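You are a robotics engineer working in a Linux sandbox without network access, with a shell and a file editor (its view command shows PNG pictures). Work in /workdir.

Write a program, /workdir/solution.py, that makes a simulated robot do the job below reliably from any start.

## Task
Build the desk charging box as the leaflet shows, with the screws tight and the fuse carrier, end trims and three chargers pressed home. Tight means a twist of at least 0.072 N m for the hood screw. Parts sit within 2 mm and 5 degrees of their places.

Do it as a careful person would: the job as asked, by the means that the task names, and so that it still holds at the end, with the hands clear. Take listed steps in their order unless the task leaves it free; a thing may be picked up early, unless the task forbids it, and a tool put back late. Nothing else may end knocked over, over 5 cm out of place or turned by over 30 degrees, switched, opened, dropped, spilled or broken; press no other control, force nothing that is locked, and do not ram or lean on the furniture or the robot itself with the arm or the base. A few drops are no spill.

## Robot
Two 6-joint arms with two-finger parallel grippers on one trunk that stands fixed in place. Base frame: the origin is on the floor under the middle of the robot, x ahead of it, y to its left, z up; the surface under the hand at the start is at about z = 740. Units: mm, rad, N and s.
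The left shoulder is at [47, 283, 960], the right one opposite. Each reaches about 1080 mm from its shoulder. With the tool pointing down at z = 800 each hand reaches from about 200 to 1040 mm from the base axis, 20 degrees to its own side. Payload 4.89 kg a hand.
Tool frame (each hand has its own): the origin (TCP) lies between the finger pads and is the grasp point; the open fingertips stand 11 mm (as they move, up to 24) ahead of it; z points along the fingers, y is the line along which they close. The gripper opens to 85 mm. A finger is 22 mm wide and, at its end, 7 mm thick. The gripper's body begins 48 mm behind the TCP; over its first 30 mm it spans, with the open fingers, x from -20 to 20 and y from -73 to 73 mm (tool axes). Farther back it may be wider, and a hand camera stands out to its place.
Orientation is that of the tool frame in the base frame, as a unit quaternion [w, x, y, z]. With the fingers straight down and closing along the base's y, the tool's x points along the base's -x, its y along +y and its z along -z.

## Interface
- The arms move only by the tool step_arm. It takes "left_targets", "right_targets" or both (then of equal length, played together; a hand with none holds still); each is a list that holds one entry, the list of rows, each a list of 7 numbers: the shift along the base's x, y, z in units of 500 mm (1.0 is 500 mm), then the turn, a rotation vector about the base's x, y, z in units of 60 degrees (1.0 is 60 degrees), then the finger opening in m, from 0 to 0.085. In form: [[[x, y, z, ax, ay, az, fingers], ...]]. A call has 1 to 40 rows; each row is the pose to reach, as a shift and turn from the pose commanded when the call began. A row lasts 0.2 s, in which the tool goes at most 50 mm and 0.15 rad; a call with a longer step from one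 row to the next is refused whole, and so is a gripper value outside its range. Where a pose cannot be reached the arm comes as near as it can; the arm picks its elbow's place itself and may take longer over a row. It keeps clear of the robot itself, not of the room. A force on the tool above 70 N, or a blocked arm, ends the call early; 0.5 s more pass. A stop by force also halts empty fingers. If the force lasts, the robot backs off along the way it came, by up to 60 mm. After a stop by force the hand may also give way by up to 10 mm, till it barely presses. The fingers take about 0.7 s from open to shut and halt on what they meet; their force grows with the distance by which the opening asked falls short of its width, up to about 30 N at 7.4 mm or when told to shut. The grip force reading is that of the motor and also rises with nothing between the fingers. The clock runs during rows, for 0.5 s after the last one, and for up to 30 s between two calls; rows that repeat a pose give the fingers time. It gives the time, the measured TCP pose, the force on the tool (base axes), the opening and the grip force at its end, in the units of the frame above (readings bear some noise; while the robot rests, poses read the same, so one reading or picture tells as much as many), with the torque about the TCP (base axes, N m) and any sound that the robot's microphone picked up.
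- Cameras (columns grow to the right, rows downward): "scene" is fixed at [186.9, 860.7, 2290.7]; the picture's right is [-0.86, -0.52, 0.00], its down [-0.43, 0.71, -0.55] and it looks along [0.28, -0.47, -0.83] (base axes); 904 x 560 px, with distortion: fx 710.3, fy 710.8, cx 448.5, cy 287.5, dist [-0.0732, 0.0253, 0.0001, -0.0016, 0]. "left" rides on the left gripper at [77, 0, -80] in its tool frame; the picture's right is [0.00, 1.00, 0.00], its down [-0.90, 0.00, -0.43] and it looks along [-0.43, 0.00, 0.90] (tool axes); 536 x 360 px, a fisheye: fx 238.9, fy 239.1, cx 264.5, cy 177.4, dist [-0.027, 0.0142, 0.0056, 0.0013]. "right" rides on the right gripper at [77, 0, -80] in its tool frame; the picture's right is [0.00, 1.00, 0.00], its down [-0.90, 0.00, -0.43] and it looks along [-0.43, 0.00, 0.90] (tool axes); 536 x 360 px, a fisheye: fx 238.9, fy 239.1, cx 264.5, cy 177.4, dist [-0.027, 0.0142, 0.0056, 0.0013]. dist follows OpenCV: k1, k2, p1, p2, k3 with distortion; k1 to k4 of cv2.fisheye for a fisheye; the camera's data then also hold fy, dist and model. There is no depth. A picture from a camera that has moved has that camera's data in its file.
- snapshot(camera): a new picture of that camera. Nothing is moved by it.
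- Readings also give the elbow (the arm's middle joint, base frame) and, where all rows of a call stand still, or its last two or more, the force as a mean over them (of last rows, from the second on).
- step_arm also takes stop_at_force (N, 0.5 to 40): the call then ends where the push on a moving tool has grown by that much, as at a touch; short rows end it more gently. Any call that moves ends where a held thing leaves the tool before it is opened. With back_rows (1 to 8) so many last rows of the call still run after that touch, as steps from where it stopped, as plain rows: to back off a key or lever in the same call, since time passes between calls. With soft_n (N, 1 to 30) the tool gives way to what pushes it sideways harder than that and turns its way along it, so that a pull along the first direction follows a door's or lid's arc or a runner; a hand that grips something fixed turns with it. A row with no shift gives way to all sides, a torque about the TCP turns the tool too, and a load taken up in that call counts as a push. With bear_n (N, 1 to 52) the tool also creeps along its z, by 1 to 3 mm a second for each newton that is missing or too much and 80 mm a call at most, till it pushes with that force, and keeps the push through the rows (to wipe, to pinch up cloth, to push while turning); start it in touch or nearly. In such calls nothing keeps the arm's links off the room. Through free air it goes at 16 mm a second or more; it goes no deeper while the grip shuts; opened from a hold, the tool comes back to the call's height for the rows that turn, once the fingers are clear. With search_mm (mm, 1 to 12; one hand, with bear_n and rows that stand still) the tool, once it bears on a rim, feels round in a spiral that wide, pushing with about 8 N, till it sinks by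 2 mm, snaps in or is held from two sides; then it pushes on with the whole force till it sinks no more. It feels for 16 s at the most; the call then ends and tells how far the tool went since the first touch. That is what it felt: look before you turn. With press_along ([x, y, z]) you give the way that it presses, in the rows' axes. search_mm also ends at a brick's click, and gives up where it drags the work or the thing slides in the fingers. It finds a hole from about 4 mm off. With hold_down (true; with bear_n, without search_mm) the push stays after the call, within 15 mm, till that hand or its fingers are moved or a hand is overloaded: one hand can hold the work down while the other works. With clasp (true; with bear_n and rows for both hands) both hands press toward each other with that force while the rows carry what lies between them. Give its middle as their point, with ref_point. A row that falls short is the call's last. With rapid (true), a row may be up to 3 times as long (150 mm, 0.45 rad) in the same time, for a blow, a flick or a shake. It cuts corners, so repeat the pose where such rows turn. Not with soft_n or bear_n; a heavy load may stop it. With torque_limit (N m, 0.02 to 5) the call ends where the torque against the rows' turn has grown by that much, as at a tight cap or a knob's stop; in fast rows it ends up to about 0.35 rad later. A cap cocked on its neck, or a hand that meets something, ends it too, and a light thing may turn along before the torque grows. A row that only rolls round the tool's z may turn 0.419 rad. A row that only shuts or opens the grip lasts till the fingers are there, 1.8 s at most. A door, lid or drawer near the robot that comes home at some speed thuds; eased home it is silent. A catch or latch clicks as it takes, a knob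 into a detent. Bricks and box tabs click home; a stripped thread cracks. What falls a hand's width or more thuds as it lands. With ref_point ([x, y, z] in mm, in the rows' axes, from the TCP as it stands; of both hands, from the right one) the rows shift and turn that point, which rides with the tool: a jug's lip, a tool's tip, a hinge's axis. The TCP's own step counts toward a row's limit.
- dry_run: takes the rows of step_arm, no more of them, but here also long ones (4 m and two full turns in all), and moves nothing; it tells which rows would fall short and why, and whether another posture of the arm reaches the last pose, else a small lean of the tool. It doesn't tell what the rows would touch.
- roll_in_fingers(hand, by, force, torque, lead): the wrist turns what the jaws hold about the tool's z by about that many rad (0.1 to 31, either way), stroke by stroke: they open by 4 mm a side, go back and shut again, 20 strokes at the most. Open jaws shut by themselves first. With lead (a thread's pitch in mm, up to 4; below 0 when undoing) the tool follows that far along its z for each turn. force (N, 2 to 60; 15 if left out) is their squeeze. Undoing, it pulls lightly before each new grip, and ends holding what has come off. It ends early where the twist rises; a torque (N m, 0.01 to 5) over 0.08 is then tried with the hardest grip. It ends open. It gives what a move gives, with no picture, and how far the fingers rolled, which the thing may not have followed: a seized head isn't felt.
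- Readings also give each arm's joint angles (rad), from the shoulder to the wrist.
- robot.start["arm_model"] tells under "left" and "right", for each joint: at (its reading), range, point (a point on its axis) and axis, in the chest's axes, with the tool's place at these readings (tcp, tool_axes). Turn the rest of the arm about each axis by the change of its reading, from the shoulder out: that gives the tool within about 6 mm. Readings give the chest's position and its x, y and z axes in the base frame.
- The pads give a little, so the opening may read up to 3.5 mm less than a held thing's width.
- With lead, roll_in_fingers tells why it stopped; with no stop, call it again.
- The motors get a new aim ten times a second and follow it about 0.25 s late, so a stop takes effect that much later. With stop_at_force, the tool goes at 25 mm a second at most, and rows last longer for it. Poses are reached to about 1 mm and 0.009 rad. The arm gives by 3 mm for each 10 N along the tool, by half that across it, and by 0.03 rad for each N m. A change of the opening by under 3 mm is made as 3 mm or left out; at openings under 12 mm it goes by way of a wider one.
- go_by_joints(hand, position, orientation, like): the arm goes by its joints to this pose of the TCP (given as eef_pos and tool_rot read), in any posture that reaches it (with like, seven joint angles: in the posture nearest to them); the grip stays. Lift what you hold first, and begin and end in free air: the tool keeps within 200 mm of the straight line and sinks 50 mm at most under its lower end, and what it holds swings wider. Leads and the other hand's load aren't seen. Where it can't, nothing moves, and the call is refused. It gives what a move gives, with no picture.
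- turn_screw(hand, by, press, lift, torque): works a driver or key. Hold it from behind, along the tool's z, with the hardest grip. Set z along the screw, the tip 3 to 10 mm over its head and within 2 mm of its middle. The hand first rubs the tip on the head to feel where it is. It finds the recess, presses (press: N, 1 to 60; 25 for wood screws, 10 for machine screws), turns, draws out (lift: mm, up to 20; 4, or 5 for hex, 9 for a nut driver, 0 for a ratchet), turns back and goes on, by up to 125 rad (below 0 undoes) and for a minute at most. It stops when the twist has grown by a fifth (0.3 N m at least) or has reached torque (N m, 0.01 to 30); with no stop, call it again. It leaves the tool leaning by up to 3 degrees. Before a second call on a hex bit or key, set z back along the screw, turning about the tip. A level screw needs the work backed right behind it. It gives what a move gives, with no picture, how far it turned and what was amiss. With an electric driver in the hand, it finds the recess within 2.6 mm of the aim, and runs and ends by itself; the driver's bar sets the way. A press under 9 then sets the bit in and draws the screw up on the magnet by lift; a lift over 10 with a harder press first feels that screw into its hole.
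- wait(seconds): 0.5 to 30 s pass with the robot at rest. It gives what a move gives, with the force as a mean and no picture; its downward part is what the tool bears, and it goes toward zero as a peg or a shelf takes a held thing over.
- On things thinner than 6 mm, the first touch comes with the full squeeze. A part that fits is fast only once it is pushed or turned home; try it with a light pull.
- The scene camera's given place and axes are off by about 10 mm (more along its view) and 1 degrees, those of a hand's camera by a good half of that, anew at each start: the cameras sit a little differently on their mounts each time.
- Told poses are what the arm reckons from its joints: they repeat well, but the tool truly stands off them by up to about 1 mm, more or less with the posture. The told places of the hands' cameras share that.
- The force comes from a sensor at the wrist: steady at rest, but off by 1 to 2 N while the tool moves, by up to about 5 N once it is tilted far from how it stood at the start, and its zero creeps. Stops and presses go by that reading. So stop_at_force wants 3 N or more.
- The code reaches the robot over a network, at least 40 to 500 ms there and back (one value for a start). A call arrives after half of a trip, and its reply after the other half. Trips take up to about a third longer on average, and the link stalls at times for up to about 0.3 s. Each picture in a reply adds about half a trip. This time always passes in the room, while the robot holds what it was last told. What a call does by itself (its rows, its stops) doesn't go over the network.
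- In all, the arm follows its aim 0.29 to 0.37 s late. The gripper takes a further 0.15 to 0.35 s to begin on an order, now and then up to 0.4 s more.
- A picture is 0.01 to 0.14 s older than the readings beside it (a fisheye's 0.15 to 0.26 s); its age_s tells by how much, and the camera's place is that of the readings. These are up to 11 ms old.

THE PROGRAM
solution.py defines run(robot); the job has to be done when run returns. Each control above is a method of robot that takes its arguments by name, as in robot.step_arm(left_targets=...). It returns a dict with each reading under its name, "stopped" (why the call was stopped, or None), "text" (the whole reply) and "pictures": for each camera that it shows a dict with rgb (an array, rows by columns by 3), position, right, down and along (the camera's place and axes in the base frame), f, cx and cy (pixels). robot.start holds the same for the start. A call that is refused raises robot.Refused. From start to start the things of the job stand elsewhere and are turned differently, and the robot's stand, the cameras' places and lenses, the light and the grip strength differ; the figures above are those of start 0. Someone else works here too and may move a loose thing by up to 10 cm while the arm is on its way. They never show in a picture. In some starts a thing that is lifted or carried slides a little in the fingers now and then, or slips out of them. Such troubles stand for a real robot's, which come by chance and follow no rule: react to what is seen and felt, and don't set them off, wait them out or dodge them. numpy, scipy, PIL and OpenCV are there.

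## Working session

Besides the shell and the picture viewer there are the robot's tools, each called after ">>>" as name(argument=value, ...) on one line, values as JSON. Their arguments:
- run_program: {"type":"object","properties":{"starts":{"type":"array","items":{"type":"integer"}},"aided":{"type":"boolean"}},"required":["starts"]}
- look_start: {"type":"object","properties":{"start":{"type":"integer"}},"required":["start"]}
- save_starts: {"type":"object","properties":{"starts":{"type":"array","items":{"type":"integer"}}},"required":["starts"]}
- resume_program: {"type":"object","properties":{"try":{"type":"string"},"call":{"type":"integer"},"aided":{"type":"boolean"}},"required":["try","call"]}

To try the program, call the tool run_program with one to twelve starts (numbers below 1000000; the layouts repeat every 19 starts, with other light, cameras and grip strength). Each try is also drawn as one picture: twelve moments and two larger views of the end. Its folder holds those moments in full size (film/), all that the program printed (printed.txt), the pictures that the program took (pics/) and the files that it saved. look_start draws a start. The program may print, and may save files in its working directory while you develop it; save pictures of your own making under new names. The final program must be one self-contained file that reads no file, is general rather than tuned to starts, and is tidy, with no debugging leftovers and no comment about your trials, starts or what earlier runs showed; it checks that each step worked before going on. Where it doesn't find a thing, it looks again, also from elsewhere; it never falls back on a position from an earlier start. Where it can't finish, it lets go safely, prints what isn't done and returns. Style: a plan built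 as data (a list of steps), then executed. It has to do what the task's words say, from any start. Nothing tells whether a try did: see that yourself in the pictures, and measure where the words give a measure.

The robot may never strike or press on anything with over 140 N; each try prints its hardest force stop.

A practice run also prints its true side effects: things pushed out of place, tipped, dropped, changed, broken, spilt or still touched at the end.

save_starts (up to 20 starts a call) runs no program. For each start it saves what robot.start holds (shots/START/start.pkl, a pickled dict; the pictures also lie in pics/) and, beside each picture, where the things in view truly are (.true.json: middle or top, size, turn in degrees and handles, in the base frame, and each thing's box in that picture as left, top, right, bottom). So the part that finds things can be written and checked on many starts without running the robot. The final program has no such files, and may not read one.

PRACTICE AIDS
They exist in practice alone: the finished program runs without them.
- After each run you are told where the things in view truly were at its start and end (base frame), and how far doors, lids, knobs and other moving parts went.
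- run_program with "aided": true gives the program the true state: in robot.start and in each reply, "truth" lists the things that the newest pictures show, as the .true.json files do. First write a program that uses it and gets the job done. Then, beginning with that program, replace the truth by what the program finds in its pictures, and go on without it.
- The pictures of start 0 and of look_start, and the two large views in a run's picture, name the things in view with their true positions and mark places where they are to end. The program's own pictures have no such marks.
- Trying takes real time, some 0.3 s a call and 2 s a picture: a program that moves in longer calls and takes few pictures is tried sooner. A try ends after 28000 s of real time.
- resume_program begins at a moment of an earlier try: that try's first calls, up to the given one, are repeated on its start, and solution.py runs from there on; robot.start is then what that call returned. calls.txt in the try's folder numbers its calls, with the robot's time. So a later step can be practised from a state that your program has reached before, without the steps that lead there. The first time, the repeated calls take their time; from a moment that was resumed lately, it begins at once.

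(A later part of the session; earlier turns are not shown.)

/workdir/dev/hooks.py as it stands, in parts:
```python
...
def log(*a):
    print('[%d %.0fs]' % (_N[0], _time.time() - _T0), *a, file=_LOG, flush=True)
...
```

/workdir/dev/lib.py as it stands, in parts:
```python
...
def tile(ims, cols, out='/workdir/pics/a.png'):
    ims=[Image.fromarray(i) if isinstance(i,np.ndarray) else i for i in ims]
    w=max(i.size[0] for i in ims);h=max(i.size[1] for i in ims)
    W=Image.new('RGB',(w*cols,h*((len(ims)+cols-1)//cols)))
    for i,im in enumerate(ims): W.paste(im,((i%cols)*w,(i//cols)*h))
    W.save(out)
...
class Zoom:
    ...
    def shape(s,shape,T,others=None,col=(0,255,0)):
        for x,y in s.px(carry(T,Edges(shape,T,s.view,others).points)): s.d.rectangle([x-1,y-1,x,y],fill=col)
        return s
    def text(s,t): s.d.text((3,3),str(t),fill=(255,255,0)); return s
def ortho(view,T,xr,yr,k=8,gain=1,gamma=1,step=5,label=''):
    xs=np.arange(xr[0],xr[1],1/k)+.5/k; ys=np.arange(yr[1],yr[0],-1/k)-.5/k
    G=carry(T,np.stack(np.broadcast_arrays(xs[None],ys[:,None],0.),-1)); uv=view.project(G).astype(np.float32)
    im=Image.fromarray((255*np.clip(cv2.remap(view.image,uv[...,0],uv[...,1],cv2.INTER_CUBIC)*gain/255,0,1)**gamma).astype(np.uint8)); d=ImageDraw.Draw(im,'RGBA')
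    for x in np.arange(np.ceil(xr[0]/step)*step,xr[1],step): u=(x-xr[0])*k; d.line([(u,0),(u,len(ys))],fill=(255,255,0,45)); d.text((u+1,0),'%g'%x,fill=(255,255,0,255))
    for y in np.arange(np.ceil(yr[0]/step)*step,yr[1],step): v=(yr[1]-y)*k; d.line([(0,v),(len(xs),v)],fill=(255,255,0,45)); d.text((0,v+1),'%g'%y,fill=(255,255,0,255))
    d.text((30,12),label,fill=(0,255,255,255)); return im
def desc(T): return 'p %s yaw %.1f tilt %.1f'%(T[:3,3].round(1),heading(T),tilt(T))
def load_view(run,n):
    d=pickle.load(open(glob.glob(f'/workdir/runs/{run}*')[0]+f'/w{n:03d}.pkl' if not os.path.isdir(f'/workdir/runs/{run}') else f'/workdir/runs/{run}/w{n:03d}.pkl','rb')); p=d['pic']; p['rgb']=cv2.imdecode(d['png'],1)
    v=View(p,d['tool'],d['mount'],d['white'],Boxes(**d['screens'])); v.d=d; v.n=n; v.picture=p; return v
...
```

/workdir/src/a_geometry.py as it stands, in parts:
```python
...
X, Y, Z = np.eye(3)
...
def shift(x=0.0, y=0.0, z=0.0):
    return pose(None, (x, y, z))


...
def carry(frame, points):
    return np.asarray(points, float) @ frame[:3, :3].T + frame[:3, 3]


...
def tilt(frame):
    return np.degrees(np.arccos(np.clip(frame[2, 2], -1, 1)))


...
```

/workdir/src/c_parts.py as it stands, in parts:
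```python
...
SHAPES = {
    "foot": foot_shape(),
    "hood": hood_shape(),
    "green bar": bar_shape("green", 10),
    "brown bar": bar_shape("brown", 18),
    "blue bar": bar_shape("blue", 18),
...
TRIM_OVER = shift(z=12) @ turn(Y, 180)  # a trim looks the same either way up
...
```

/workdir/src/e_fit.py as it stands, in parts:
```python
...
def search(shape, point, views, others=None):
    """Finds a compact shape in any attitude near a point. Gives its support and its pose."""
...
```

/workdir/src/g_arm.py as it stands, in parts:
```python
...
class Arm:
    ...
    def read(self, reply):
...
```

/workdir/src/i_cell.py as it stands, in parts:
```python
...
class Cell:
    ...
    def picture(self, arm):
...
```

```bash
cd /workdir; cat dev/show.py; python3 - <<'E'
exec(open('/workdir/dev/lib.py').read())
ims=[]
for n in (219,220,221,222,223,224):
    v=load_view('035_start92',n); ims.append(cv2.resize(v.picture['rgb'][60:360,118:418],(450,450),interpolation=cv2.INTER_CUBIC))
    print(n,[ (t['name'],t['centre'],t.get('yaw'),t.get('tilt')) for t in v.d['truth'] if 'trim' in t['name']], v.tool[:3,3].round(1))
tile(ims,3)
E
```

```text
"""show.py RUN kind half n n n ... : zooms with the believed pose drawn (held one, else nearest to the eye)"""
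exec(open('/workdir/dev/lib.py').read())
import sys
run,kind,half=sys.argv[1],sys.argv[2],float(sys.argv[3]); s=SHAPES[kind]; ims=[]
for n in map(int,sys.argv[4:]):
    v=load_view(run,n)
    C=[p for k,p in v.d['held'] if k==kind] or [p for k,p in v.d['things'] if k==kind]
    T=min(C,key=lambda p:np.linalg.norm(v.project(carry(p,s.middle))-(268,150)))
    O=Boxes.union([SHAPES[k].boxes.at(p) for k,p in v.d['things'] if p is not T and np.linalg.norm(p-T)>.01])
    z=Zoom(v,carry(T,s.middle),half,size=320,gamma=.7)
    if kind=='screw': draw_screw(z,T).text('%d %s'%(n,v.d['hand']))
    else: z.shape(s,T,O).text('%d %s e%.2f c%.2f'%(n,v.d['hand'],edge_support(s,T,[v],O)[0],colour_support(s,T,[v],O)))
    ims.append(z.im)
tile(ims,min(len(ims),5 if len(ims)>8 else 4))
219 [('end trim', [747.0, -200.0, 758.0], 0.0, 0), ('end trim', [747.0, -295.0, 758.0], 0.0, 0)] [ 746.8 -177.3  844.4]
220 [('end trim', [745.0, -231.0, 793.0], -3.0, 0), ('end trim', [747.0, -295.0, 758.0], 0.0, 0)] [ 746.7 -193.2  817.1]
221 [('end trim', [712.0, 257.0, 822.0], 67.0, 1), ('end trim', [747.0, -295.0, 758.0], 0.0, 0)] [677.2 271.4 845.2]
222 [('end trim', [713.0, 260.0, 803.0], 67.0, 1), ('end trim', [747.0, -295.0, 758.0], 0.0, 0)] [677.3 274.3 826.5]
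223 [('end trim', [711.0, 261.0, 821.0], 67.0, 8), ('end trim', [747.0, -295.0, 758.0], 0.0, 0)] [673.2 276.1 838.7]
224 [('end trim', [717.0, 259.0, 817.0], 68.0, 7), ('end trim', [747.0, -295.0, 758.0], 0.0, 0)] [684.1 271.9 845.3]
```

View /workdir/pics/a.png

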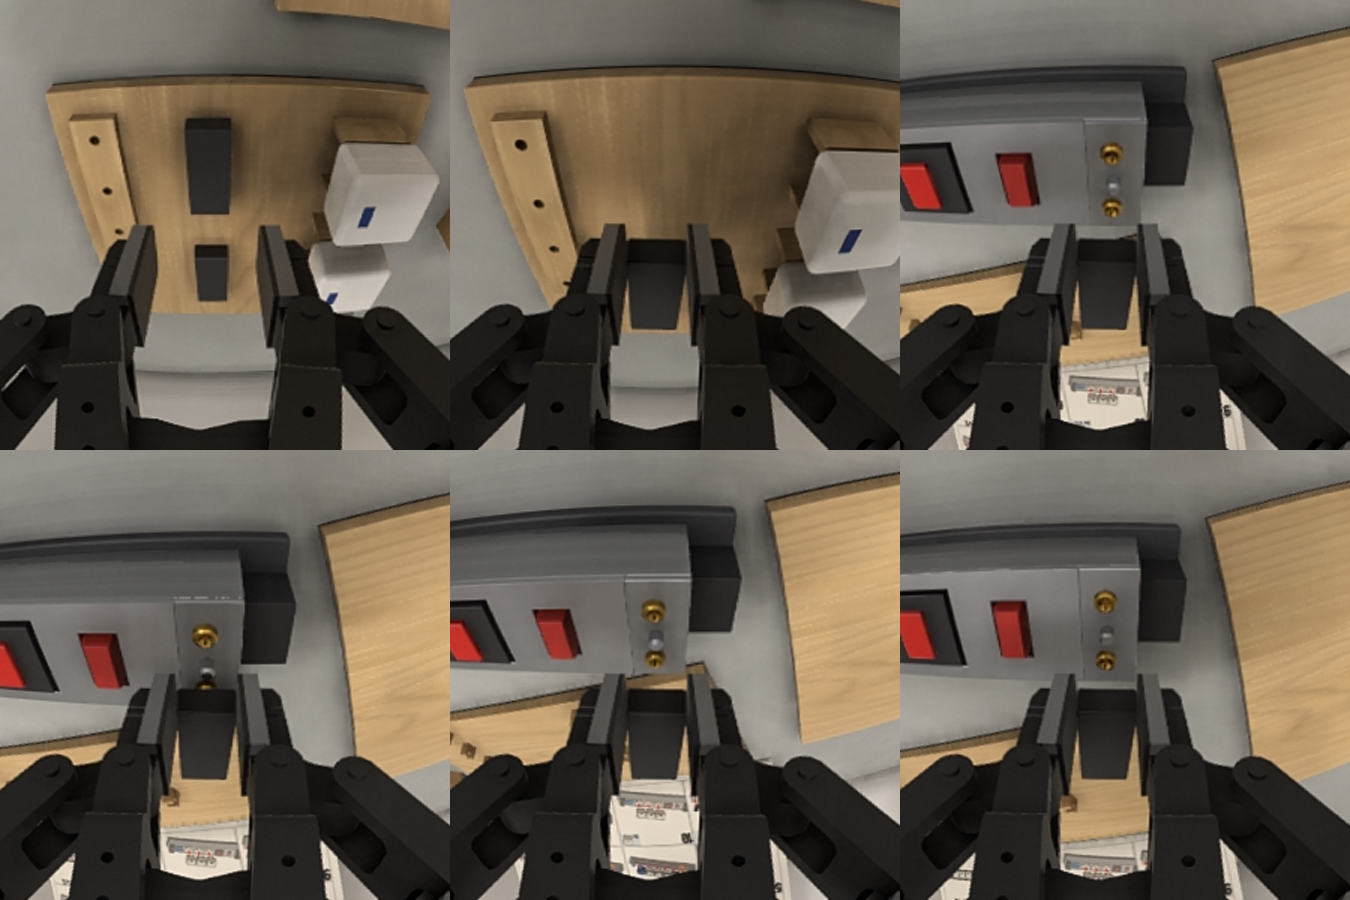

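```bash
cd /workdir; python3 - <<'E'
import glob,re,collections,numpy as np
H=collections.defaultdict(list); X=collections.defaultdict(list)
for f in sorted(glob.glob('runs/03[45]_start*/log.txt')):
    kind=None
    for l in open(f,errors='ignore'):
        m=re.search(r'\] take (.*?) (left|right)',l)
        if m: kind=m.group(1)
        m=re.search(r'in hand ([\d.]+)',l)
        if m: H[kind].append((float(m.group(1)),f[5:16],l.split()[0]))
        m=re.search(r'examine (.*?) ([\d.]+) ',l)
        if m: X[m.group(1)].append((float(m.group(2)),f[5:16],l.split()[0]))
for name,D in (('hand',H),('exam',X)):
    for k,v in D.items():
        s=np.array([a[0] for a in v]); print(name,k,len(s),np.percentile(s,[5,25,50]).round(2),[(a,b[-2:],c) for a,b,c in sorted(v)[:6]])
E
grep -a "STOP" runs/035_start82/log.txt | grep -av "stop_at_force\|bear_n" | cut -c1-330; sed -n 1,206p src/i_cell.py
```

```text
hand fuse block 69 [0.67 0.7  0.72] [(0.65, '70', '[257'), (0.66, '70', '[261'), (0.66, '89', '[260'), (0.67, '86', '[305'), (0.67, '87', '[343'), (0.67, '87', '[345')]
hand fuse carrier 112 [0.46 0.55 0.63] [(0.4, '60', '[309'), (0.41, '57', '[293'), (0.44, '66', '[387'), (0.44, '87', '[391'), (0.46, '70', '[296'), (0.46, '84', '[285')]
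hand switch 71 [0.52 0.59 0.63] [(0.51, '66', '[423'), (0.52, '60', '[344'), (0.52, '60', '[352'), (0.52, '86', '[388'), (0.52, '86', '[393'), (0.53, '58', '[336')]
hand socket 231 [0.46 0.6  0.65] [(0.37, '57', '[416'), (0.38, '87', '[506'), (0.39, '68', '[431'), (0.41, '68', '[428'), (0.41, '68', '[436'), (0.42, '57', '[418')]
hand usb 74 [0.57 0.65 0.71] [(0.55, '88', '[536'), (0.56, '69', '[436'), (0.56, '85', '[438'), (0.57, '70', '[442'), (0.57, '85', '[443'), (0.57, '89', '[462')]
hand hood 77 [0.45 0.51 0.54] [(0.36, '83', '[510'), (0.39, '83', '[505'), (0.43, '58', '[461'), (0.45, '69', '[463'), (0.45, '69', '[466'), (0.45, '69', '[471')]
hand screw 367 [0.75 0.87 0.91] [(0.61, '84', '[562'), (0.61, '85', '[565'), (0.64, '84', '[564'), (0.67, '86', '[648'), (0.71, '66', '[627'), (0.71, '83', '[665')]
hand driver 224 [0.62 0.68 0.72] [(0.59, '62', '[673'), (0.6, '62', '[736'), (0.6, '85', '[695'), (0.6, '85', '[758'), (0.61, '62', '[744'), (0.61, '64', '[629')]
hand trim 177 [0.65 0.72 0.78] [(0.21, '92', '[874'), (0.26, '92', '[876'), (0.32, '92', '[883'), (0.34, '92', '[886'), (0.42, '92', '[879'), (0.56, '69', '[807')]
hand charger 223 [0.6  0.65 0.68] [(0.52, '87', '[975'), (0.55, '60', '[951'), (0.55, '87', '[978'), (0.56, '85', '[928'), (0.57, '89', '[811'), (0.58, '83', '[958')]
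exam green bar 24 [0.54 0.61 0.65] [(0.54, '57', '[141'), (0.54, '60', '[133'), (0.54, '87', '[211'), (0.55, '85', '[114'), (0.57, '89', '[122'), (0.61, '69', '[122')]
exam brown bar 25 [0.55 0.6  0.63] [(0.54, '85', '[155'), (0.55, '60', '[177'), (0.55, '87', '[258'), (0.57, '69', '[161'), (0.58, '57', '[178'), (0.6, '82', '[187')]
exam blue bar 32 [0.44 0.59 0.65] [(0.41, '63', '[248'), (0.43, '63', '[262'), (0.44, '63', '[240'), (0.45, '63', '[228'), (0.5, '63', '[295'), (0.53, '63', '[275')]
exam hood 27 [0.58 0.62 0.67] [(0.57, '86', '[508'), (0.58, '57', '[484'), (0.59, '57', '[503'), (0.6, '88', '[554'), (0.61, '82', '[524'), (0.62, '69', '[456')]
exam screw 40 [0.91 0.94 0.96] [(0.89, '58', '[671'), (0.9, '58', '[685'), (0.91, '58', '[698'), (0.93, '58', '[678'), (0.93, '58', '[692'), (0.93, '58', '[705')]
exam stand 22 [0.57 0.64 0.7 ] [(0.5, '86', '[762'), (0.57, '57', '[734'), (0.61, '62', '[662'), (0.62, '85', '[679'), (0.63, '60', '[660'), (0.63, '69', '[671')]
exam driver 43 [0.52 0.6  0.69] [(0.49, '62', '[666'), (0.5, '67', '[741'), (0.52, '60', '[751'), (0.52, '62', '[754'), (0.56, '57', '[739'), (0.56, '81', '[677')]
exam trim 18 [0.4  0.58 0.78] [(0.28, '77', '[877'), (0.42, '92', '[911'), (0.45, '92', '[937'), (0.51, '92', '[920'), (0.55, '92', '[950'), (0.67, '92', '[965')]
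exam socket 3 [0.3  0.5  0.75] [(0.25, '84', '[400'), (0.75, '92', '[476'), (0.78, '62', '[392')]
exam charger 5 [0.33 0.35 0.36] [(0.32, '68', '[1298'), (0.35, '68', '[1105'), (0.36, '68', '[1005'), (0.47, '68', '[1205'), (0.67, '68', '[1220')]
exam fuse carrier 1 [0.7 0.7 0.7] [(0.7, '77', '[280')]
exam switch 1 [0.66 0.66 0.66] [(0.66, '84', '[323')]
[173 994s]     step_arm 4  l [732.8, -14.8, 833.6] F[-0.1, -0.1, -0.9] M[0.01, 0.0, -0.01] w0.0 g32.4 t 477.7 STOP stopped in row 4 (left hand): the held thing left the tool; the commanded pose is now the measured one stopped in row 4 (left hand): the held thing left the tool; the commanded pose is now the measured one
[532 1724s]     step_arm 11  l [799.2, -30.8, 852.3] F[0.4, 0.0, -0.3] M[-0.01, 0.08, 0.03] w0.0 g10.6 t 1281.4 STOP stopped in row 4 (left hand): the held thing left the tool; the commanded pose is now the measured one stopped in row 4 (left hand): the held thing left the tool; the commanded pose is now the measured one
[653 2011s]     step_arm 4  r [678.9, -294.2, 807.0] F[-0.1, 0.3, 0.2] M[-0.01, -0.06, -0.01] w0.0 g31.4 t 1581.5 STOP stopped in row 4 (right hand): the held thing left the tool; the commanded pose is now the measured one stopped in row 4 (right hand): the held thing left the tool; the commanded pose is now the measured one
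[757 2216s]     step_arm 4  l [449.8, -319.6, 795.0] F[0.1, 0.2, -0.8] M[-0.03, -0.01, 0.01] w0.0 g32.8 t 1820.3 STOP stopped in row 4 (left hand): the held thing left the tool; the commanded pose is now the measured one stopped in row 4 (left hand): the held thing left the tool; the commanded pose is now the measured one
[782 2264s]     step_arm 4  l [465.1, -323.0, 764.3] F[-1.1, 2.2, 3.9] M[-0.12, -0.03, 0.01] w0.0 g32.1 t 1882.5 STOP stopped in row 2 (left hand): the force on the tool passed its limit at 70 N (the readings are from after the stop); the commanded pose is now the measured one stops so far: 1, the hardest at 70 N | stopped in ro
[940 2673s]     step_arm 17  r [661.7, -324.3, 850.8] F[0.1, -0.3, -0.3] M[0.09, -0.03, -0.02] w0.0 g30.0 t 2226.8 STOP stopped in row 5 (right hand): the held thing left the tool; the commanded pose is now the measured one stops so far: 1, the hardest at 70 N | stopped in row 5 (right hand): the held thing left the tool; the co


# ---------------------------------------------------------------- the work place

CLEAR_HEIGHT = TABLE + 72   # above any loose part
TABLE_TOP = Boxes.spanning([(0, 2000, -1500, 1500, TABLE - 100, TABLE)])


@dataclass(eq=False)
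class Thing:
    kind: str
    place: np.ndarray = field(default_factory=shift)
    seat: np.ndarray = None     # its pose on the foot, once it is fitted
    lost: bool = True
    doubtful: bool = True       # it wants a close look before it is taken
    fast: bool = False          # it is pressed home, or screwed tight

    @property
    def shape(self):
        return SHAPES[self.kind]

    @property
    def centre(self):
        return carry(self.place, self.shape.middle)


class Cell:
    """Both arms, what is known of the things round them, and safe ways to move and to look."""

    def __init__(self, robot):
        self.robot = robot
        self.left, self.right = self.arms = Arm(robot, "left"), Arm(robot, "right")
        self.things = [Thing(kind) for kind in SHAPES for _ in range(COUNTS.get(kind, 1))]
        self.table = None           # a frame, and the ranges of x and y that the table's top covers in it
        self.troubles = 0           # how often the present step has failed
        self.rng = np.random.default_rng(0)
        self.room = TABLE_TOP

    def other(self, arm):
        return self.right if arm is self.left else self.left

    def holder(self, thing):
        return next((arm for arm in self.arms if arm.held is thing), None)

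    def all(self, kind):
        return [thing for thing in self.things if thing.kind == kind]

    def one(self, kind):
        return self.all(kind)[0]

    def lying(self, *without):
        return [thing for thing in self.things if thing not in (*without, self.left.held, self.right.held)
                and not thing.lost and not (thing.seat is not None and self.one("foot").lost)]

    def obstacles(self, *without):
        return Boxes.union([self.room, *[t.shape.bulk.at(t.place) for t in self.lying(*without)]])

    def screens(self, *without):
        """What may hide a thing from a camera."""
        return Boxes.union([t.shape.boxes.at(t.place) for t in self.lying(*without)])

    def posture_fits(self, arm, tool, obstacles, margin=10.0):
        joints = arm.solve(tool)
        return joints is not None and arm.links(joints).clearance(obstacles, margin + 1) > margin

    # ---- moving

    def home(self, arm):
        return shift(400, 420 if arm is self.left else -320, 1220) @ DOWN

    def raised(self, arm, tool, height):
        """The pose at this height, drawn in toward the shoulder as far as reach demands."""
        lifted = moved(tool, Z * max(0.0, height - tool[2, 3]))
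        inward = unit((arm.base - tool[:3, 3]) * (1, 1, 0))
        for distance in range(0, 200, 20):
            joints = arm.solve(moved(lifted, distance * inward))
            if joints is not None:
                return joints
        return None

    def routes(self, arm, goal):
        yield []
        home = arm.solve(self.home(arm))
        for through_home, height in itertools.product((False, True), (850, 890, 940, 1000, 1070, 1140)):
            first, last = self.raised(arm, arm.tool, height), self.raised(arm, goal, height)
            if through_home:
                yield [first, home, last]
            else:
                yield from ([first], [last], [first, last])
        for distance, aside, height in itertools.product((0, 50), (70 * Y, -100 * X, -200 * X), (900, 1020, 1120)):
            first, last = (self.raised(arm, moved(back(tool, distance), aside), height) for tool in (arm.tool, goal))
            yield [arm.solve(back(arm.tool, distance)), first, last, arm.solve(back(goal, distance))]

    def route(self, arm, goal, margin):
        """Rows of a way to the goal that keeps clear of everything, or None."""
        start, end = arm.solve(arm.tool), arm.solve(goal)
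        start = arm.joints if start is None else start
        if end is None:
            return None
        obstacles = Boxes.union([self.obstacles(), self.other(arm).body()])
        hand = Boxes.union([hand_boxes(arm.opening), arm.load()])
        if arm.held is None:
            hand = Boxes.union([hand, finger_boxes(arm.asked)])

        def room(joints):
            return Boxes.union([hand.at(arm.forward(joints)), arm.links(joints)]).clearance(obstacles, margin)

        ends = [(arm.forward(joints), room(joints) - 1.5, hand.at(arm.forward(joints)).bottom() - 8) for joints in (start, end)]

        def is_clear(joints):
            tool = arm.forward(joints)
            floor = min(CLEAR_HEIGHT, *[low + 0.6 * np.hypot(*(tool - at)[:2, 3]) for at, _, low in ends])
            return (hand.at(tool).bottom() >= floor
                    and room(joints) >= min(margin, *[free + 0.12 * sum(gap(tool, at)) for at, free, _ in ends]))

        for vias in self.routes(arm, goal):
            if any(via is None for via in vias):
                continue
            stops = [start, *vias, end]
            legs = [arm.sweep(a, b) for a, b in zip(stops, stops[1:])]
            rows = [start, *itertools.chain(*legs)]
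            if all(is_clear(a + (b - a) * share) for share in (1, 0.33, 0.67) for a, b in zip(rows, rows[1:])):
                return [arm.forward(joints) for leg in legs for joints in (*leg, leg[-1])]
        return None

    def park(self, arm):
        if gap(arm.tool, self.home(arm))[0] > 20:
            self.go(arm, self.home(arm), alone=False)

    def go(self, arm, goal, alone=True):
        if alone:
            self.park(self.other(arm))
        for _ in range(3):
            rows = self.route(arm, goal, 20.0) or self.route(arm, goal, 7.0)
            if rows is None:
                raise NoWay(f"no clear way for the {arm.name} arm")
            stopped = arm.send([*arm.line(arm.tool, rows[0])[:-1], *rows])
            if stopped and "force" in stopped:
                raise Trouble(f"the {arm.name} arm met something on its way")
            if gap(arm.tool, goal)[0] < 4 and gap(arm.tool, goal)[1] < 2:
                return
        raise Trouble(f"the {arm.name} arm does not get to its goal")

    # ---- looking

    def picture(self, arm):
        picture = self.robot.snapshot(camera=arm.name)["pictures"][arm.name]
        axes = Rotation.from_matrix(np.column_stack([picture[key] for key in ("right", "down", "along")])).as_matrix()
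        tool = pose(axes @ MOUNT[:3, :3].T, arm.tool[:3, 3])
        other = self.other(arm)
        screens = Boxes.union([gripper_boxes(arm.opening).grown(0.7).at(tool),
                               hand_boxes(other.opening).grown(1.5).at(other.tool), other.links(other.joints)])
        view = View(picture, tool, arm.mount, arm.white, screens)
        view.arm, view.picture = arm, picture
        return view

    def outlooks(self, arm, point, distance, avoid=()):
        """Tool poses that show a point well from about this distance, the handiest first."""
        obstacles = Boxes.union([self.obstacles(), self.other(arm).body().grown(10)])
        screens = Boxes.union([self.room, self.screens(), self.other(arm).body()])
        screens = screens.only(screens.distances(point)[0] > 12)
        hand = Boxes.union([hand_boxes(max(arm.opening, arm.asked)), arm.load()])
        sight = arm.mount[:3, :3] @ unit((0, -0.16, 1))
        ring = point + 22 * np.array([X, Y, -X, -Y, 0 * Z])
        floor = CLEAR_HEIGHT if any(thing.lost and thing.kind != "screw" for thing in self.things) else TABLE
        trials = []
        for yaw, pitch, stretch in itertools.product(range(0, 360, 30), (0, 15, -15, -30), (1, 1.3)):
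            tool = turn(Z, yaw) @ turn(Y, pitch) @ DOWN
            eye = point - tool[:3, :3] @ sight * distance * stretch
            tool[:3, 3] = eye - tool[:3, :3] @ arm.mount[:3, 3]
            joints = arm.solve(tool)
            if joints is None:
                continue
            apart = min([np.degrees(np.arccos(np.clip(unit(eye - point) @ unit(seen - point), -1, 1))) for seen in avoid] + [45])
            effort = abs(joints - arm.joints) @ (0.6, 0.3, 0.2, 0.3, 0.3, 0.25)
            cost = effort + (45 - apart) / 14 + 3 * (stretch - 1) + abs(pitch + 8) / 60 + 3 * screens.hide(eye, ring).mean()
            trials.append((cost + min(self.troubles, 2) * self.rng.random(), tool, joints))
        for _, tool, joints in sorted(trials, key=lambda trial: trial[0]):
            if Boxes.union([hand.at(tool), arm.links(joints)]).clearance(obstacles, 15) > 12 and hand.at(tool).bottom() > floor:
                yield tool

    def watchers(self, point):
        """The hands in the order in which they are asked to look at a point: free ones first, then the nearer."""
        return sorted(self.arms, key=lambda arm: 1000 * (arm.held is not None) + np.linalg.norm(point - arm.base)
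                      - 60 * (gap(arm.tool, self.home(arm))[0] > 20))

    def look(self, point, distance=155.0, avoid=(), arm=None, alone=True):
        for arm in [arm] if arm else self.watchers(point):
            if arm.held is None:
                arm.asked = OPEN
            if alone:
                self.park(self.other(arm))
            for tool in itertools.islice(self.outlooks(arm, np.asarray(point, float), distance, avoid), 6):
                if self.route(arm, tool, 7.0):
                    self.go(arm, tool, alone)
                    view = self.picture(arm)
                    view.screens = Boxes.union([view.screens, arm.load().at(view.tool)])
                    return view
        raise NoWay("there is no place to look from")

    def look_round(self, point, count=2, distance=155.0, arm=None):
        views = []
        while len(views) < count:
            views.append(self.look(point, distance, [view.eye for view in views], arm))
            arm = views[-1].arm
        return views
```

```bash
cd /workdir; sed -n 1,212p src/n_screwer.py; grep -a "^\[7\(7[4-9]\|8[0-4]\) " runs/035_start82/log.txt | cut -c1-170
```

```text
# ---------------------------------------------------------------- screws and driver

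HOOD_TOP = FLOOR + 39
SCREW_STARTED, SCREW_HOME = 6.0, 12.0   # depths of a screw's tip under the hood's top
BIT_TIP, STAND_TOP = 5.5, 70.0
TIGHT = 0.072


class Screwer(Fitter):
    """Starts the screws with the fingers and tightens them with the driver."""

    driver_home = None  # the driver's pose in its stand

    def find_hole(self, hole, radius, views, others):
        spot = dark_spot(hole, radius, views, others)
        log("  hole", None if spot is None else (spot - hole[:3, 3]).round(1))
        return hole if spot is None else pose(hole[:3, :3], spot)

    def stir(self, arm, radius):
        """Under a light push, moves the held screw round in small circles and rolls it to and fro."""
        axis, angles = arm.tool @ inverse(arm.grip), np.linspace(0, 4 * np.pi, 17)
        circles = [moved(about(axis, turn(Z, 20 * np.sin(a / 2))) @ arm.tool, radius * np.array([np.cos(a), np.sin(a), 0]))
                   for a in angles]
        arm.bear(4, [*circles, arm.tool, arm.tool])

    def stands_in(self, screw, mouth):
        """Notes it if a screw that was thought to be loose stands in this hole."""
        tip = carry(inverse(self.one("foot").place @ mouth), screw.place[:3, 3])
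        if screw in self.lying() and tilt(screw.place) < 15 and np.hypot(*tip[:2]) < 5 and tip[2] < 1 - SCREW_STARTED:
            screw.seat = mouth @ shift(z=max(tip[2], -SCREW_HOME))
            self.place_box(self.one("foot").place)
        return screw.seat is not None

    def start(self, step):
        """Stands a screw in its hole, far enough in for it to stay upright."""
        foot, screw, mouth = self.one("foot"), self.choose("screw"), shift(*step.seat[:2], HOOD_TOP)
        self.locate(foot)
        if self.stands_in(screw, mouth):
            return
        started, side, before = mouth @ shift(z=-7), np.sign(step.seat[1]), foot.place
        ways = [(grasp, foot.place @ started @ turn(Z, 90 * side - np.degrees(np.arctan2(*grasp.tool[1::-1, 3]))))
                for grasp in head_grasps()]
        hold = self.fetch(screw, self.holds(screw, ways))
        arm, attitude = hold.arm, pose((inverse(before) @ hold.target)[:3, :3])

        def tool_for(point):
            return moved(foot.place @ attitude, point - foot.place[:3, 3]) @ arm.grip

        self.go(arm, tool_for(carry(foot.place @ mouth, 14 * Z)))
        views, carried = self.look_past(arm)
        self.see_box(views, carried)
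        hole = self.find_hole(foot.place @ mouth, 2.8, views, carried)
        beside = carry(hole, (0, 7.5 * side, 0))
        arm.slide(tool_for(beside + 5 * Z), pace=10)
        if not arm.feel(tool_for(beside - 5 * Z), pace=1):
            raise Trouble("the screw's tip does not find the hood")
        log("  probe", (arm.tool - tool_for(beside))[:3, 3].round(1))
        arm.grip = shift(z=(arm.tool - tool_for(beside))[2, 3]) @ arm.grip
        for _ in range(4):
            arm.send([*arm.line(arm.tool, moved(arm.tool, 8 * Z), 4), tool_for(carry(hole, 13 * Z))])
            hole = self.find_hole(hole, 2.8, *self.look_past(arm))
            goal = tool_for(hole[:3, 3])
            arm.settle(moved(goal, 2 * Z), within=0.5)
            arm.feel(moved(goal, -11 * Z), pace=1)
            log("  touch", (arm.tool - goal)[:3, 3].round(1))
            for radius in (1.2, 1.8):
                if -arm.above(goal) < SCREW_STARTED:
                    self.stir(arm, radius)
                    log("  stirred", (arm.tool - goal)[:3, 3].round(1), arm.force)
            if -arm.above(goal) > SCREW_STARTED:
                self.let_go(arm, 3.0)
                screw.place = foot.place @ started
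                self.see_screw(screw, self.close_views(screw, arm), Boxes())
                screw.seat, screw.doubtful = started, False
                return
        raise Trouble("the screw does not go into its hole")

    def see_screw(self, screw, views, carried):
        """Where the head of a screw that should stand in its hole is."""
        seen = glints(carry(screw.place, 13 * Z), 11, views, Boxes.union([carried, self.screens(screw)]))
        score, found = fit_screw(screw.place, seen, (3, 3, 0.01, 1e-3, 1e-3, 1e-3))
        log("HEAD %.2f" % score, rel(screw.place, found))
        if score < 0.55 or gap(screw.place, found)[0] > 5:
            screw.seat, screw.doubtful = None, True
            raise Trouble("the screw does not stand in its hole")
        return found[:2, 3]

    # ---- the driver

    def driving(self, arm, grip, screw):
        """The handiest pose of the driver with its tip on the hood's top at this screw, or None."""
        obstacles, trials = self.obstacles(self.one("driver")), []
        for yaw in range(0, 360, 15):
            place = flat(*screw.place[:2, 3], TABLE + HOOD_TOP - BIT_TIP, yaw)
            tools = place @ grip, moved(place @ grip, 40 * Z)
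            if (all(self.posture_fits(arm, tool, obstacles, 15) for tool in tools)
                    and hand_boxes(OPEN).at(tools[0]).clearance(obstacles) > 15):
                joints = arm.solve(tools[1])
                trials.append((abs(joints[2] - 1.5) + abs(joints[4] - np.pi / 2) + 0.3 * abs(joints[5]), place))
        return min(trials, key=lambda trial: trial[0])[1] if trials else None

    def take_driver(self, screw):
        """Takes the driver with a hold that reaches this screw, and as many of the others as can be."""
        driver = self.one("driver")
        self.locate(self.one("stand"))
        self.locate(driver)
        if self.driver_home is None:
            self.driver_home = turn(Z, heading(inverse(self.one("stand").place) @ driver.place))
        holds = []
        for arm, grasp in itertools.product(self.arms, driver_grasps()):
            missed = [other for other in self.all("screw") if self.driving(arm, grasp.tool, other) is None]
            stretched = arm.solve(moved(driver.place @ grasp.tool, 105 * Z)) is None
            if screw not in missed:
                holds.append(Pick(arm, grasp, 7.0, grasp.cost + 3 * len(missed) + stretched))
        return self.fetch(driver, cheapest(holds)).arm

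    def tighten(self, step):
        """Runs a started screw home. The driver starts when it is pushed and clicks when the screw is tight."""
        screw, arm = self.seated(step), self.driver_hand()
        self.locate(self.one("foot"))
        if arm is None or self.troubles > 1 or self.driving(arm, arm.grip, screw) is None:
            self.free_hands()
            arm = self.take_driver(screw)
        place = self.driving(arm, arm.grip, screw)
        if place is None:
            raise Trouble("the driver does not reach the screw")
        self.go(arm, moved(place, 38 * Z) @ arm.grip)
        views, carried = self.look_past(arm)
        self.see_box(views, carried)
        place[:2, 3] = self.see_screw(screw, views, carried)
        arm.slide(moved(place, 14 * Z) @ arm.grip, pace=8)
        self.check_hold(arm)
        arm.settle(moved(place, 14 * Z) @ arm.grip)
        goal, idle = place @ arm.grip, arm.torque[2]
        arm.feel(moved(goal, -2 * Z), pace=1)
        log("  touch", (arm.tool - goal)[:3, 3].round(1))
        first = arm.tool
        for radius in (0, 0, 0, 1.5, 2.5, 3.5):
            self.jiggle(arm, radius, 14) if radius else arm.bear(14)
            log("  drive", (arm.tool - goal)[:3, 3].round(1), arm.force, arm.torque[2] - idle)
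            if "click" in arm.text:
                break
        tight = arm.torque[2] - idle > TIGHT and arm.above(goal) < 2.5
        screw.seat = shift(*step.seat[:2], max(screw.seat[2, 3] + arm.above(first), step.seat[2]))
        self.draw_out(arm, idle)
        self.place_box(self.one("foot").place)
        if not tight:
            raise Trouble("the screw did not come tight")
        screw.seat, screw.fast = shift(*step.seat), True

    def draw_out(self, arm, idle):
        """Takes the push and then the twist off the bit, so that it leaves the screw without lifting the box."""
        arm.slide(moved(arm.tool, 0.3 * Z))
        log("  eased", arm.force, arm.torque[2] - idle)
        for _ in range(8):
            if arm.torque[2] - idle < 0.04:
                break
            arm.send([about(arm.tool @ inverse(arm.grip), turn(Z, 0.7)) @ arm.tool] * 2)
            log("  untwist", arm.force, arm.torque[2] - idle)
        arm.slide(moved(arm.tool, 6 * Z), pace=1)
        log("  out", arm.force, arm.torque[2] - idle)
        arm.slide(moved(arm.tool, 20 * Z), pace=10)

    def driver_hand(self):
        """The hand that holds the driver from behind, or None."""
        arm = self.holder(self.one("driver"))
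        return arm if arm and tilt(arm.grip) > 135 else None

    def driver_stowed(self):
        driver = self.one("driver")
        return (driver in self.lying() and tilt(driver.place) < 10
                and np.linalg.norm(driver.place[:3, 3] - self.one("stand").place[:3, 3]) < 10)

    def free_hands(self):
        if self.driver_hand():
            self.stow_driver()
        super().free_hands()

    def stow_driver(self, _step=None):
        """Stands the driver in its stand as it stood."""
        driver, stand = self.one("driver"), self.one("stand")
        self.locate(stand)
        ways = [(grasp, stand.place @ self.driver_home) for grasp in driver_grasps()]
        arm, depth = self.driver_hand() or self.fetch(driver, self.holds(driver, ways)).arm, STAND_TOP - BIT_TIP
        ways = [self.driver_home @ turn(Z, yaw) for yaw in (0, 10, -10, 20, -20)]
        home = next((way for height in (depth + 20, depth + 12) for way in ways
                     if arm.solve(moved(stand.place @ way @ arm.grip, height * Z)) is not None), ways[0])
        self.go(arm, moved(stand.place @ home @ arm.grip, (depth + 12) * Z))
        views, carried = self.look_past(arm)
        score, place = hunt(stand.shape, stand.place, views, Boxes.union([self.screens(stand), carried]), nudges(stand.place, 9), ON_TABLE)
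        log("  stand %.2f" % score, rel(stand.place, place))
        if score < 0.6 * trusted("stand"):
            stand.doubtful = True
            raise Trouble("the stand does not show where it was")
        stand.place = place
        hole = self.find_hole(stand.place @ shift(z=STAND_TOP), 4.0, views, carried)
        goal = hole @ shift(z=-STAND_TOP) @ home @ arm.grip
        arm.settle(moved(goal, (depth + 4) * Z))
        arm.feel(moved(goal, -4 * Z), pace=3)
        log("  touch", (arm.tool - goal)[:3, 3].round(1), arm.force)
        for radius in (1.5, 2.5):
            if arm.above(goal) > 6:
                self.jiggle(arm, radius)
                arm.feel(moved(arm.tool, -(arm.above(goal) + 4) * Z), pace=3)
                log("  jiggled", (arm.tool - goal)[:3, 3].round(1), arm.force)
        if arm.above(goal) > 6:
            arm.slide(moved(goal, (depth + 12) * Z), pace=10)
            raise Trouble("the driver does not go into its stand")
        self.let_go(arm, 7.0)
        self.locate(driver)
[774 2253s]     step_arm 20  l [632.5, -27.1, 1024.2] F[-0.1, 0.5, -0.4] M[-0.07, -0.02, 0.02] w18.0 g0.1 t 1865.8  
[775 2255s]     step_arm 11  l [465.0, -321.7, 800.6] F[0.8, 0.8, 0.0] M[-0.14, 0.1, 0.02] w18.0 g0.0 t 1869.0  
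[776 2256s]     picture 195 left
[776 2256s]   confirm 0.95 [-0.31  0.82 -0.82] [ 0.3 -0.2 -0.1]
[777 2257s]     step_arm 2  l [465.9, -322.5, 780.6] F[0.2, 0.7, -0.2] M[-0.1, 0.01, 0.02] w18.0 g0.0 t 1870.8  
[777 2257s]     settle [0.8 0.5 0.6]
[778 2258s]     step_arm 4  l [464.7, -322.9, 779.7] F[0.1, 0.5, -0.8] M[-0.06, -0.01, 0.03] w18.0 g0.0 t 1872.5  
[778 2258s]     settle [-0.4  0.1 -0.3]
[779 2260s]     step_arm 14 {'stop_at_force': 5} l [465.1, -323.1, 764.7] F[0.1, 0.4, 0.7] M[-0.06, -0.01, 0.04] w18.0 g0.1 t 1876.1 STOP stopped in row 14 (left hand): t
[780 2261s]     step_arm 10 {'bear_n': 8, 'press_along': [0, 0, -1]} l [465.0, -323.1, 764.5] F[-1.6, 3.4, 7.5] M[-0.04, -0.05, 0.06] w18.0 g0.3 t 1879.1  
[781 2263s]     step_arm 3  l [466.4, -323.4, 764.6] F[2.1, 2.9, 8.5] M[-0.04, 0.01, 0.05] w4.1 g35.9 t 1881.4  
[782 2264s]     step_arm 4  l [465.1, -323.0, 764.3] F[-1.1, 2.2, 3.9] M[-0.12, -0.03, 0.01] w0.0 g32.1 t 1882.5 STOP stopped in row 2 (left hand): the force on the tool 
[782 2264s] TROUBLE start screw the screw left the fingers
[782 2264s] STEP start screw (178, 15, 35.0) 2
[783 2265s]     wait  {'seconds': 0.5} l [466.2, -323.4, 765.6] F[-0.1, 0.9, -0.8] M[-0.14, -0.04, 0.02] w0.0 g32.1 r [399.6, -319.3, 1219.7] F[0.6, 0.1, 0.8] M[0.04, 0.0
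[784 2267s]     step_arm 8  l [466.1, -323.1, 856.3] F[0.3, 1.0, -1.4] M[-0.14, 0.03, 0.02] w0.0 g32.1 t 1886.4  stops so far: 1, the hardest at 70 N
[784 2267s] searching screw
```

```bash
cd /workdir; sed -n 1,155p src/g_arm.py
```

```text
# ---------------------------------------------------------------- arms

UPPER_ARM, FOREARM, WRIST_ASIDE, WRIST_AHEAD, TOOL_LENGTH = 425.0, 392.0, 127.0, 100.0, 242.0
OPEN, EMPTY = 85.0, 1.0


class Arm:
    """One arm: its readings, its kinematics and the rows that move it."""

    def __init__(self, robot, name):
        self.robot, self.name = robot, name
        self.sign = -1 if name == "left" else 1
        model = robot.start["arm_model"][name]
        self.base = np.array(robot.start["chest position"]) + model["point"][0]
        self.limits = np.delete(np.array(model["range"]), 2, axis=0) + (0.06, -0.06)
        self.limits[4] = 0.3, np.pi - 0.3
        self.asked = OPEN
        self.mount, self.white = MOUNT, np.full(3, 140.0)
        self.held = self.grip = self.width = None
        self.read(robot.start)

    def read(self, reply):
        w, x, y, z = reply[self.name + "_tool_rot"]
        self.tool = pose(Rotation.from_quat([x, y, z, w]).as_matrix(), reply[self.name + "_eef_pos"])
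        self.opening = float(reply[self.name + "_gripper_width"])
        self.force = np.array(reply[self.name + "_wrist_force"], float)
        self.torque = np.array(reply[self.name + "_wrist_torque"], float)
        self.text = reply.get("text", "")
        self.joints = np.delete(np.array(reply[self.name + "_joint angles"], float), 2)
        return reply

    def solve(self, tool):
        """Joint angles for a tool pose, elbow up; None where it is out of reach."""
        along = tool[:3, 2]
        wrist = tool[:3, 3] - TOOL_LENGTH * along - self.base
        radius = np.hypot(*wrist[:2])
        if radius < 2 * WRIST_ASIDE:
            return None
        azimuth = np.arctan2(wrist[1], wrist[0]) - np.arcsin(self.sign * WRIST_ASIDE / radius)
        ahead, aside = np.array([[np.cos(azimuth), np.sin(azimuth), 0], [-np.sin(azimuth), np.cos(azimuth), 0]])
        link = unit(np.cross(along, aside))
        out, up = (wrist - WRIST_AHEAD * link) @ ahead, (wrist - WRIST_AHEAD * link)[2]
        bend = (out ** 2 + up ** 2 - UPPER_ARM ** 2 - FOREARM ** 2) / (2 * UPPER_ARM * FOREARM)
        if abs(bend) > 1:
            return None
        elbow = np.arccos(bend)
        lift = np.arctan2(out, up) - np.arctan2(FOREARM * np.sin(elbow), UPPER_ARM + FOREARM * bend)
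        joints = np.array([self.sign * azimuth, lift, elbow, lift + elbow - np.arctan2(-link[2], link @ ahead),
                           np.arccos(np.clip(self.sign * along @ aside, -1, 1)),
                           self.sign * np.arctan2(link @ tool[:3, 1], -link @ tool[:3, 0])])
        return joints if ((joints >= self.limits[:, 0]) & (joints <= self.limits[:, 1])).all() else None

    def _frames(self, joints):
        swing, lift, elbow, pitch, yaw, roll = joints
        plane = pose(None, self.base) @ turn(Z, np.degrees(self.sign * swing))
        upper = plane @ turn(Y, np.degrees(lift))
        fore = upper @ shift(z=UPPER_ARM) @ turn(Y, np.degrees(elbow))
        wrist = fore @ shift(z=FOREARM) @ turn(Y, -np.degrees(pitch))
        flange = wrist @ shift(WRIST_AHEAD, self.sign * WRIST_ASIDE) @ turn(X, self.sign * (90 - np.degrees(yaw))) @ DOWN
        return upper, fore, wrist, flange @ turn(Z, self.sign * np.degrees(roll)) @ shift(z=TOOL_LENGTH)

    def forward(self, joints):
        return self._frames(joints)[-1]

    def links(self, joints):
        """Boxes round upper arm, forearm and wrist."""
        upper, fore, wrist, tool = self._frames(joints)
        s = self.sign
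        return Boxes.union([
            Boxes.spanning([(-55, 55, s * 80, s * 200, -60, UPPER_ARM + 60)]).at(upper),
            Boxes.spanning([(-42, 42, -45, 45, -55, FOREARM)]).at(fore),
            Boxes.spanning([(-40, 40, -s * 60, s * 85, -40, 40), (-58, 60, s * 87, s * 167, -40, 40)]).at(wrist),
            Boxes.spanning([(-38, 38, -38, 38, -TOOL_LENGTH - 58, -150)]).at(tool)])

    def above(self, tool):
        return self.tool[2, 3] - tool[2, 3]

    def load(self):
        """What the hand holds, in the tool frame."""
        return Boxes() if self.held is None else self.held.shape.bulk.at(inverse(self.grip))

    def body(self):
        return Boxes.union([self.links(self.joints), hand_boxes(self.opening).at(self.tool), self.load().at(self.tool)])

    def holds(self, width):
        return max(width - 4.5, EMPTY) < self.opening < width + 2.5

    def check_fingers(self):
        """Notes it if the held thing has left the fingers or turned between them."""
        thing, gone = self.held, self.opening < EMPTY or "left the tool" in self.text
        if thing is None or (self.holds(self.width) and not gone):
            return
        if not gone:
            self.width = self.opening + 1
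            raise Trouble(f"the {thing.kind} turned in the fingers")
        thing.place, thing.lost, self.held = self.tool @ inverse(self.grip), True, None
        raise Trouble(f"the {thing.kind} left the fingers")

    def line(self, start, end, pace=40.0):
        distance, angle = gap(start, end)
        count = int(max(distance / pace, angle / 7.5)) + 1
        return [between(start, end, (k + 1) / count) for k in range(count)]

    def sweep(self, start, end):
        """Joint angles on the straight way between two postures, one for each row."""
        fine = [self.forward(joints) for joints in np.linspace(start, end, 7)]
        steps = np.array([gap(a, b) for a, b in zip(fine, fine[1:])])
        count = int(6 * (steps / (43, 7.8)).max()) + 1
        return list(np.linspace(start, end, count + 1)[1:])

    def send(self, poses, **options):
        """Plays poses as rows. Gives why it stopped, or None."""
        for first in range(0, len(poses), 20):
            rows = [[*(p[:3, 3] - self.tool[:3, 3]) / 500, *rotation_vector(p @ inverse(self.tool)) / (np.pi / 3),
                     self.asked / 1000] for p in poses[first:first + 20]]
            reply = self.read(self.robot.step_arm(**{self.name + "_targets": [np.array(rows).tolist()]}, **options))
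            self.check_fingers()
            if reply["stopped"]:
                return reply["stopped"]
            if first + 20 < len(poses) and gap(self.tool, poses[first + 19])[0] > 6:
                return "fell short"
        return None

    def slide(self, target, pace=40.0, **options):
        """A straight move."""
        return self.send(self.line(self.tool, target, pace) + [target], **options)

    def settle(self, target, way=-Z, within=0.35):
        """Lines the tool up for a move along this way. The joints stick in tiny moves, so it steps aside and comes back."""
        aside = moved(target, 1.5 * unit(np.cross(Z, target[:3, 3] - self.base)) - 3 * way)
        for _ in range(3):
            miss = (self.tool - target)[:3, 3]
            log("    settle", miss.round(1))
            if np.linalg.norm(np.cross(miss, way)) < within and abs(miss @ way) < 1.2 and gap(self.tool, target)[1] < 0.4:
                return
            self.send([*self.line(self.tool, aside, 10), aside, between(aside, target, 0.6), target])

    def fingers(self, opening):
        self.asked = float(np.clip(opening, 0, OPEN))
        self.send([self.tool] * 3)

    def rest(self):
        """The force on the tool at rest."""
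        self.read(self.robot.wait(seconds=0.5))
        return self.force

    def feel(self, target, pace=2.0):
        """Goes toward the target until the tool touches something. Tells whether it did."""
        return self.slide(target, pace, stop_at_force=5) is not None

    def bear(self, force, poses=None):
        """Pushes straight down with this force, standing still or on the way through these poses."""
        return self.send(poses or [self.tool] * 10, bear_n=force, press_along=[0, 0, -1])
```

```bash
cd /workdir; grep -a "examine trim\|take trim\|TROUBLE\|confirm\|search" runs/035_start92/log.txt | tail -32 | cut -c1-120; echo; grep -aH "\]   bear \[" runs/03[345]_start*/log.txt | sed 's/runs.//; s/.log.txt//' | awk '{l=$0; sub(/.*bear \[ */,"",l); sub(/\].*/,"",l); split(l,a," "); if (a[3]<-2.2) print $1,l}' | head -20; python3 - <<'E'
exec(open('/workdir/dev/lib.py').read())
n=len(glob.glob('/workdir/runs/035_start92/w*.pkl'))
ims=[]
for k in (229,232,n-2,n-1):
    v=load_view('035_start92',k); T=min([p for kk,p in v.d['things'] if kk=='trim'],key=lambda p:abs(p[1,3]-250))
    ims.append(Zoom(v,carry(T,(0,0,6)),110,400,gamma=.7).shape(SHAPES['trim'],T).text(k).im)
    print(k,[ (t['centre'],t.get('yaw'),t.get('tilt')) for t in v.d['truth'] if 'trim' in t['name']])
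tile(ims,4)
E
```

```text
[868 2510s]   confirm 0.88 [-0.28  0.25 -0.05] [ 0.  -0.   0.1]
[905 2591s] TROUBLE fit trim the trim does not sit in its seat
[911 2602s] examine trim 0.42 [689.5 281.4 796.8] y130.8 t80.4
[911 2603s] take trim left 56.0 [-5.1  0.  25. ] y180.0 t165.0 7.0
[914 2610s]   confirm 0.16 [-1.07 -3.73 -0.07] [-0.6  0.2  0.1]
[914 2610s] TROUBLE fit trim the trim does not show where it was
[920 2622s] examine trim 0.51 [689.1 289.9 778.6] y68.3 t52.3
[920 2623s] take trim left 56.0 [ 0.  0. 23.] y-0.0 t180.0 7.0
[924 2632s]   confirm 0.30 [-0.76  0.34 -0.47] [-0.2  0.   0.2]
[930 2643s] TROUBLE fit trim the fingers did not close on the trim
[937 2655s] examine trim 0.45 [693.3 287.6 777.6] y69.5 t57.4
[937 2656s] take trim left 56.0 [ 0.  0. 23.] y180.0 t180.0 7.0
[939 2661s]   confirm 0.59 [ 1.68 -0.16  2.53] [-0.1 -0.   0. ]
[944 2669s] TROUBLE fit trim the fingers did not close on the trim
[950 2680s] examine trim 0.55 [696.1 290.6 770.5] y69.0 t10.1
[950 2682s] take trim left 56.0 [ 8.  0. 23.] y-0.0 t180.0 7.0
[952 2685s]   confirm 0.48 [-0.1  -0.22 -0.01] [-0.2 -0.   1.3]
[959 2694s] TROUBLE fit trim the fingers did not close on the trim
[965 2701s] examine trim 0.67 [691.2 297.6 764.4] y71.8 t40.3
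[965 2703s] take trim left 56.0 [22.  0.  6.] y180.0 t90.0 7.0
[968 2711s]   confirm 0.46 [0.  0.2 0. ] [-0.3  0.  -0.4]
[973 2719s] TROUBLE fit trim the fingers did not close on the trim
[980 2731s] examine trim 0.75 [691.2 294.2 762.7] y69.8 t53.5
[980 2733s] take trim left 12.0 [  8.  -46.5   6. ] y-0.0 t90.0 7.0
[983 2742s]   confirm 0.18 [ 0.18 -0.22 -0.35] [ 0.  -0.1  0.1]
[988 2747s] TROUBLE fit trim the fingers did not close on the trim
[994 2757s] examine trim 0.75 [684.9 293.  743.6] y79.0 t31.6
[994 2760s] TROUBLE fit trim the fingers do not get at the trim
[999 2770s] examine trim 0.77 [666.9 285.3 741.9] y159.6 t12.4
[999 2775s] TROUBLE fit trim the fingers do not get at the trim
[1005 2787s] examine trim 0.78 [663.3 285.7 741.1] y159.9 t0.0
[1005 2791s] TROUBLE fit trim the fingers do not get at the trim

035_start92:[891 1.   0.1 -9.6
229 [([727.0, 206.0, 746.0], -39.0, 180), ([747.0, -295.0, 758.0], 0.0, 0)]
232 [([727.0, 206.0, 746.0], -39.0, 180), ([747.0, -295.0, 758.0], 0.0, 0)]
251 [([727.0, 206.0, 746.0], -39.0, 180), ([747.0, -295.0, 758.0], 0.0, 0)]
252 [([727.0, 206.0, 746.0], -39.0, 180), ([747.0, -295.0, 758.0], 0.0, 0)]
```

View /workdir/pics/a.png

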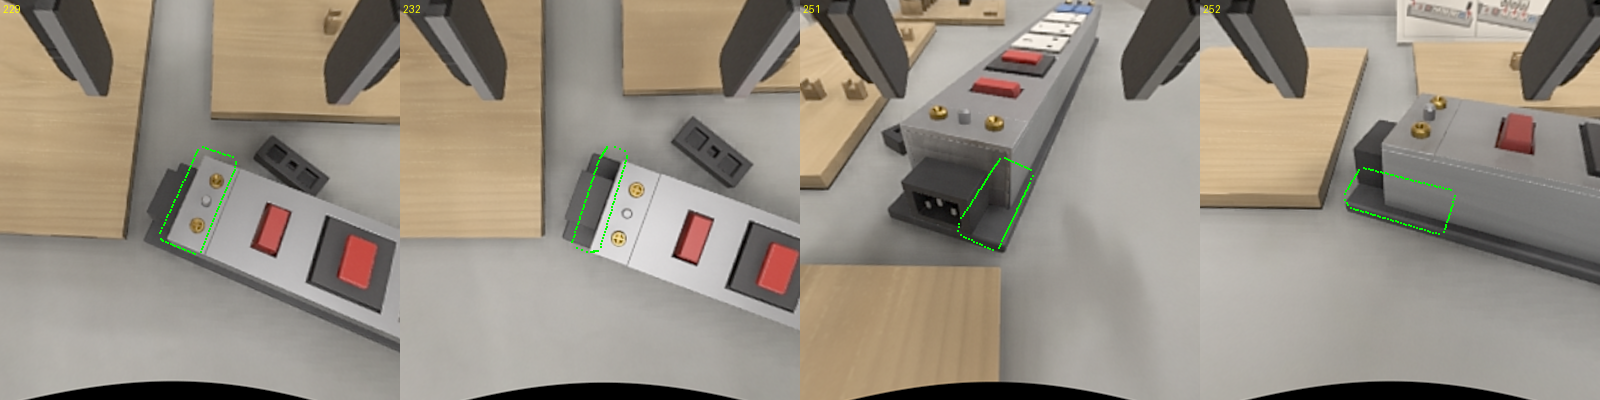

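```bash
cd /workdir; python3 - <<'E'
exec(open('/workdir/dev/lib.py').read())
V=[load_view('035_start92',k) for k in (229,230,232,233)]
sh=SHAPES['trim']; sc,T=search(sh,np.array([727,206,746.]),V,None); print(sc,desc(T))
if tilt(T)>90: T=T@TRIM_OVER
ims=[ortho(v,T@shift(z=12),(-16,16),(-32,32),k=9,gain=2.2,gamma=.9) for v in V]
tile(ims,4)
E
```

```text
0.8601396902161128 p [726.6 206.  740.3] yaw 141.4 tilt 2.4
```

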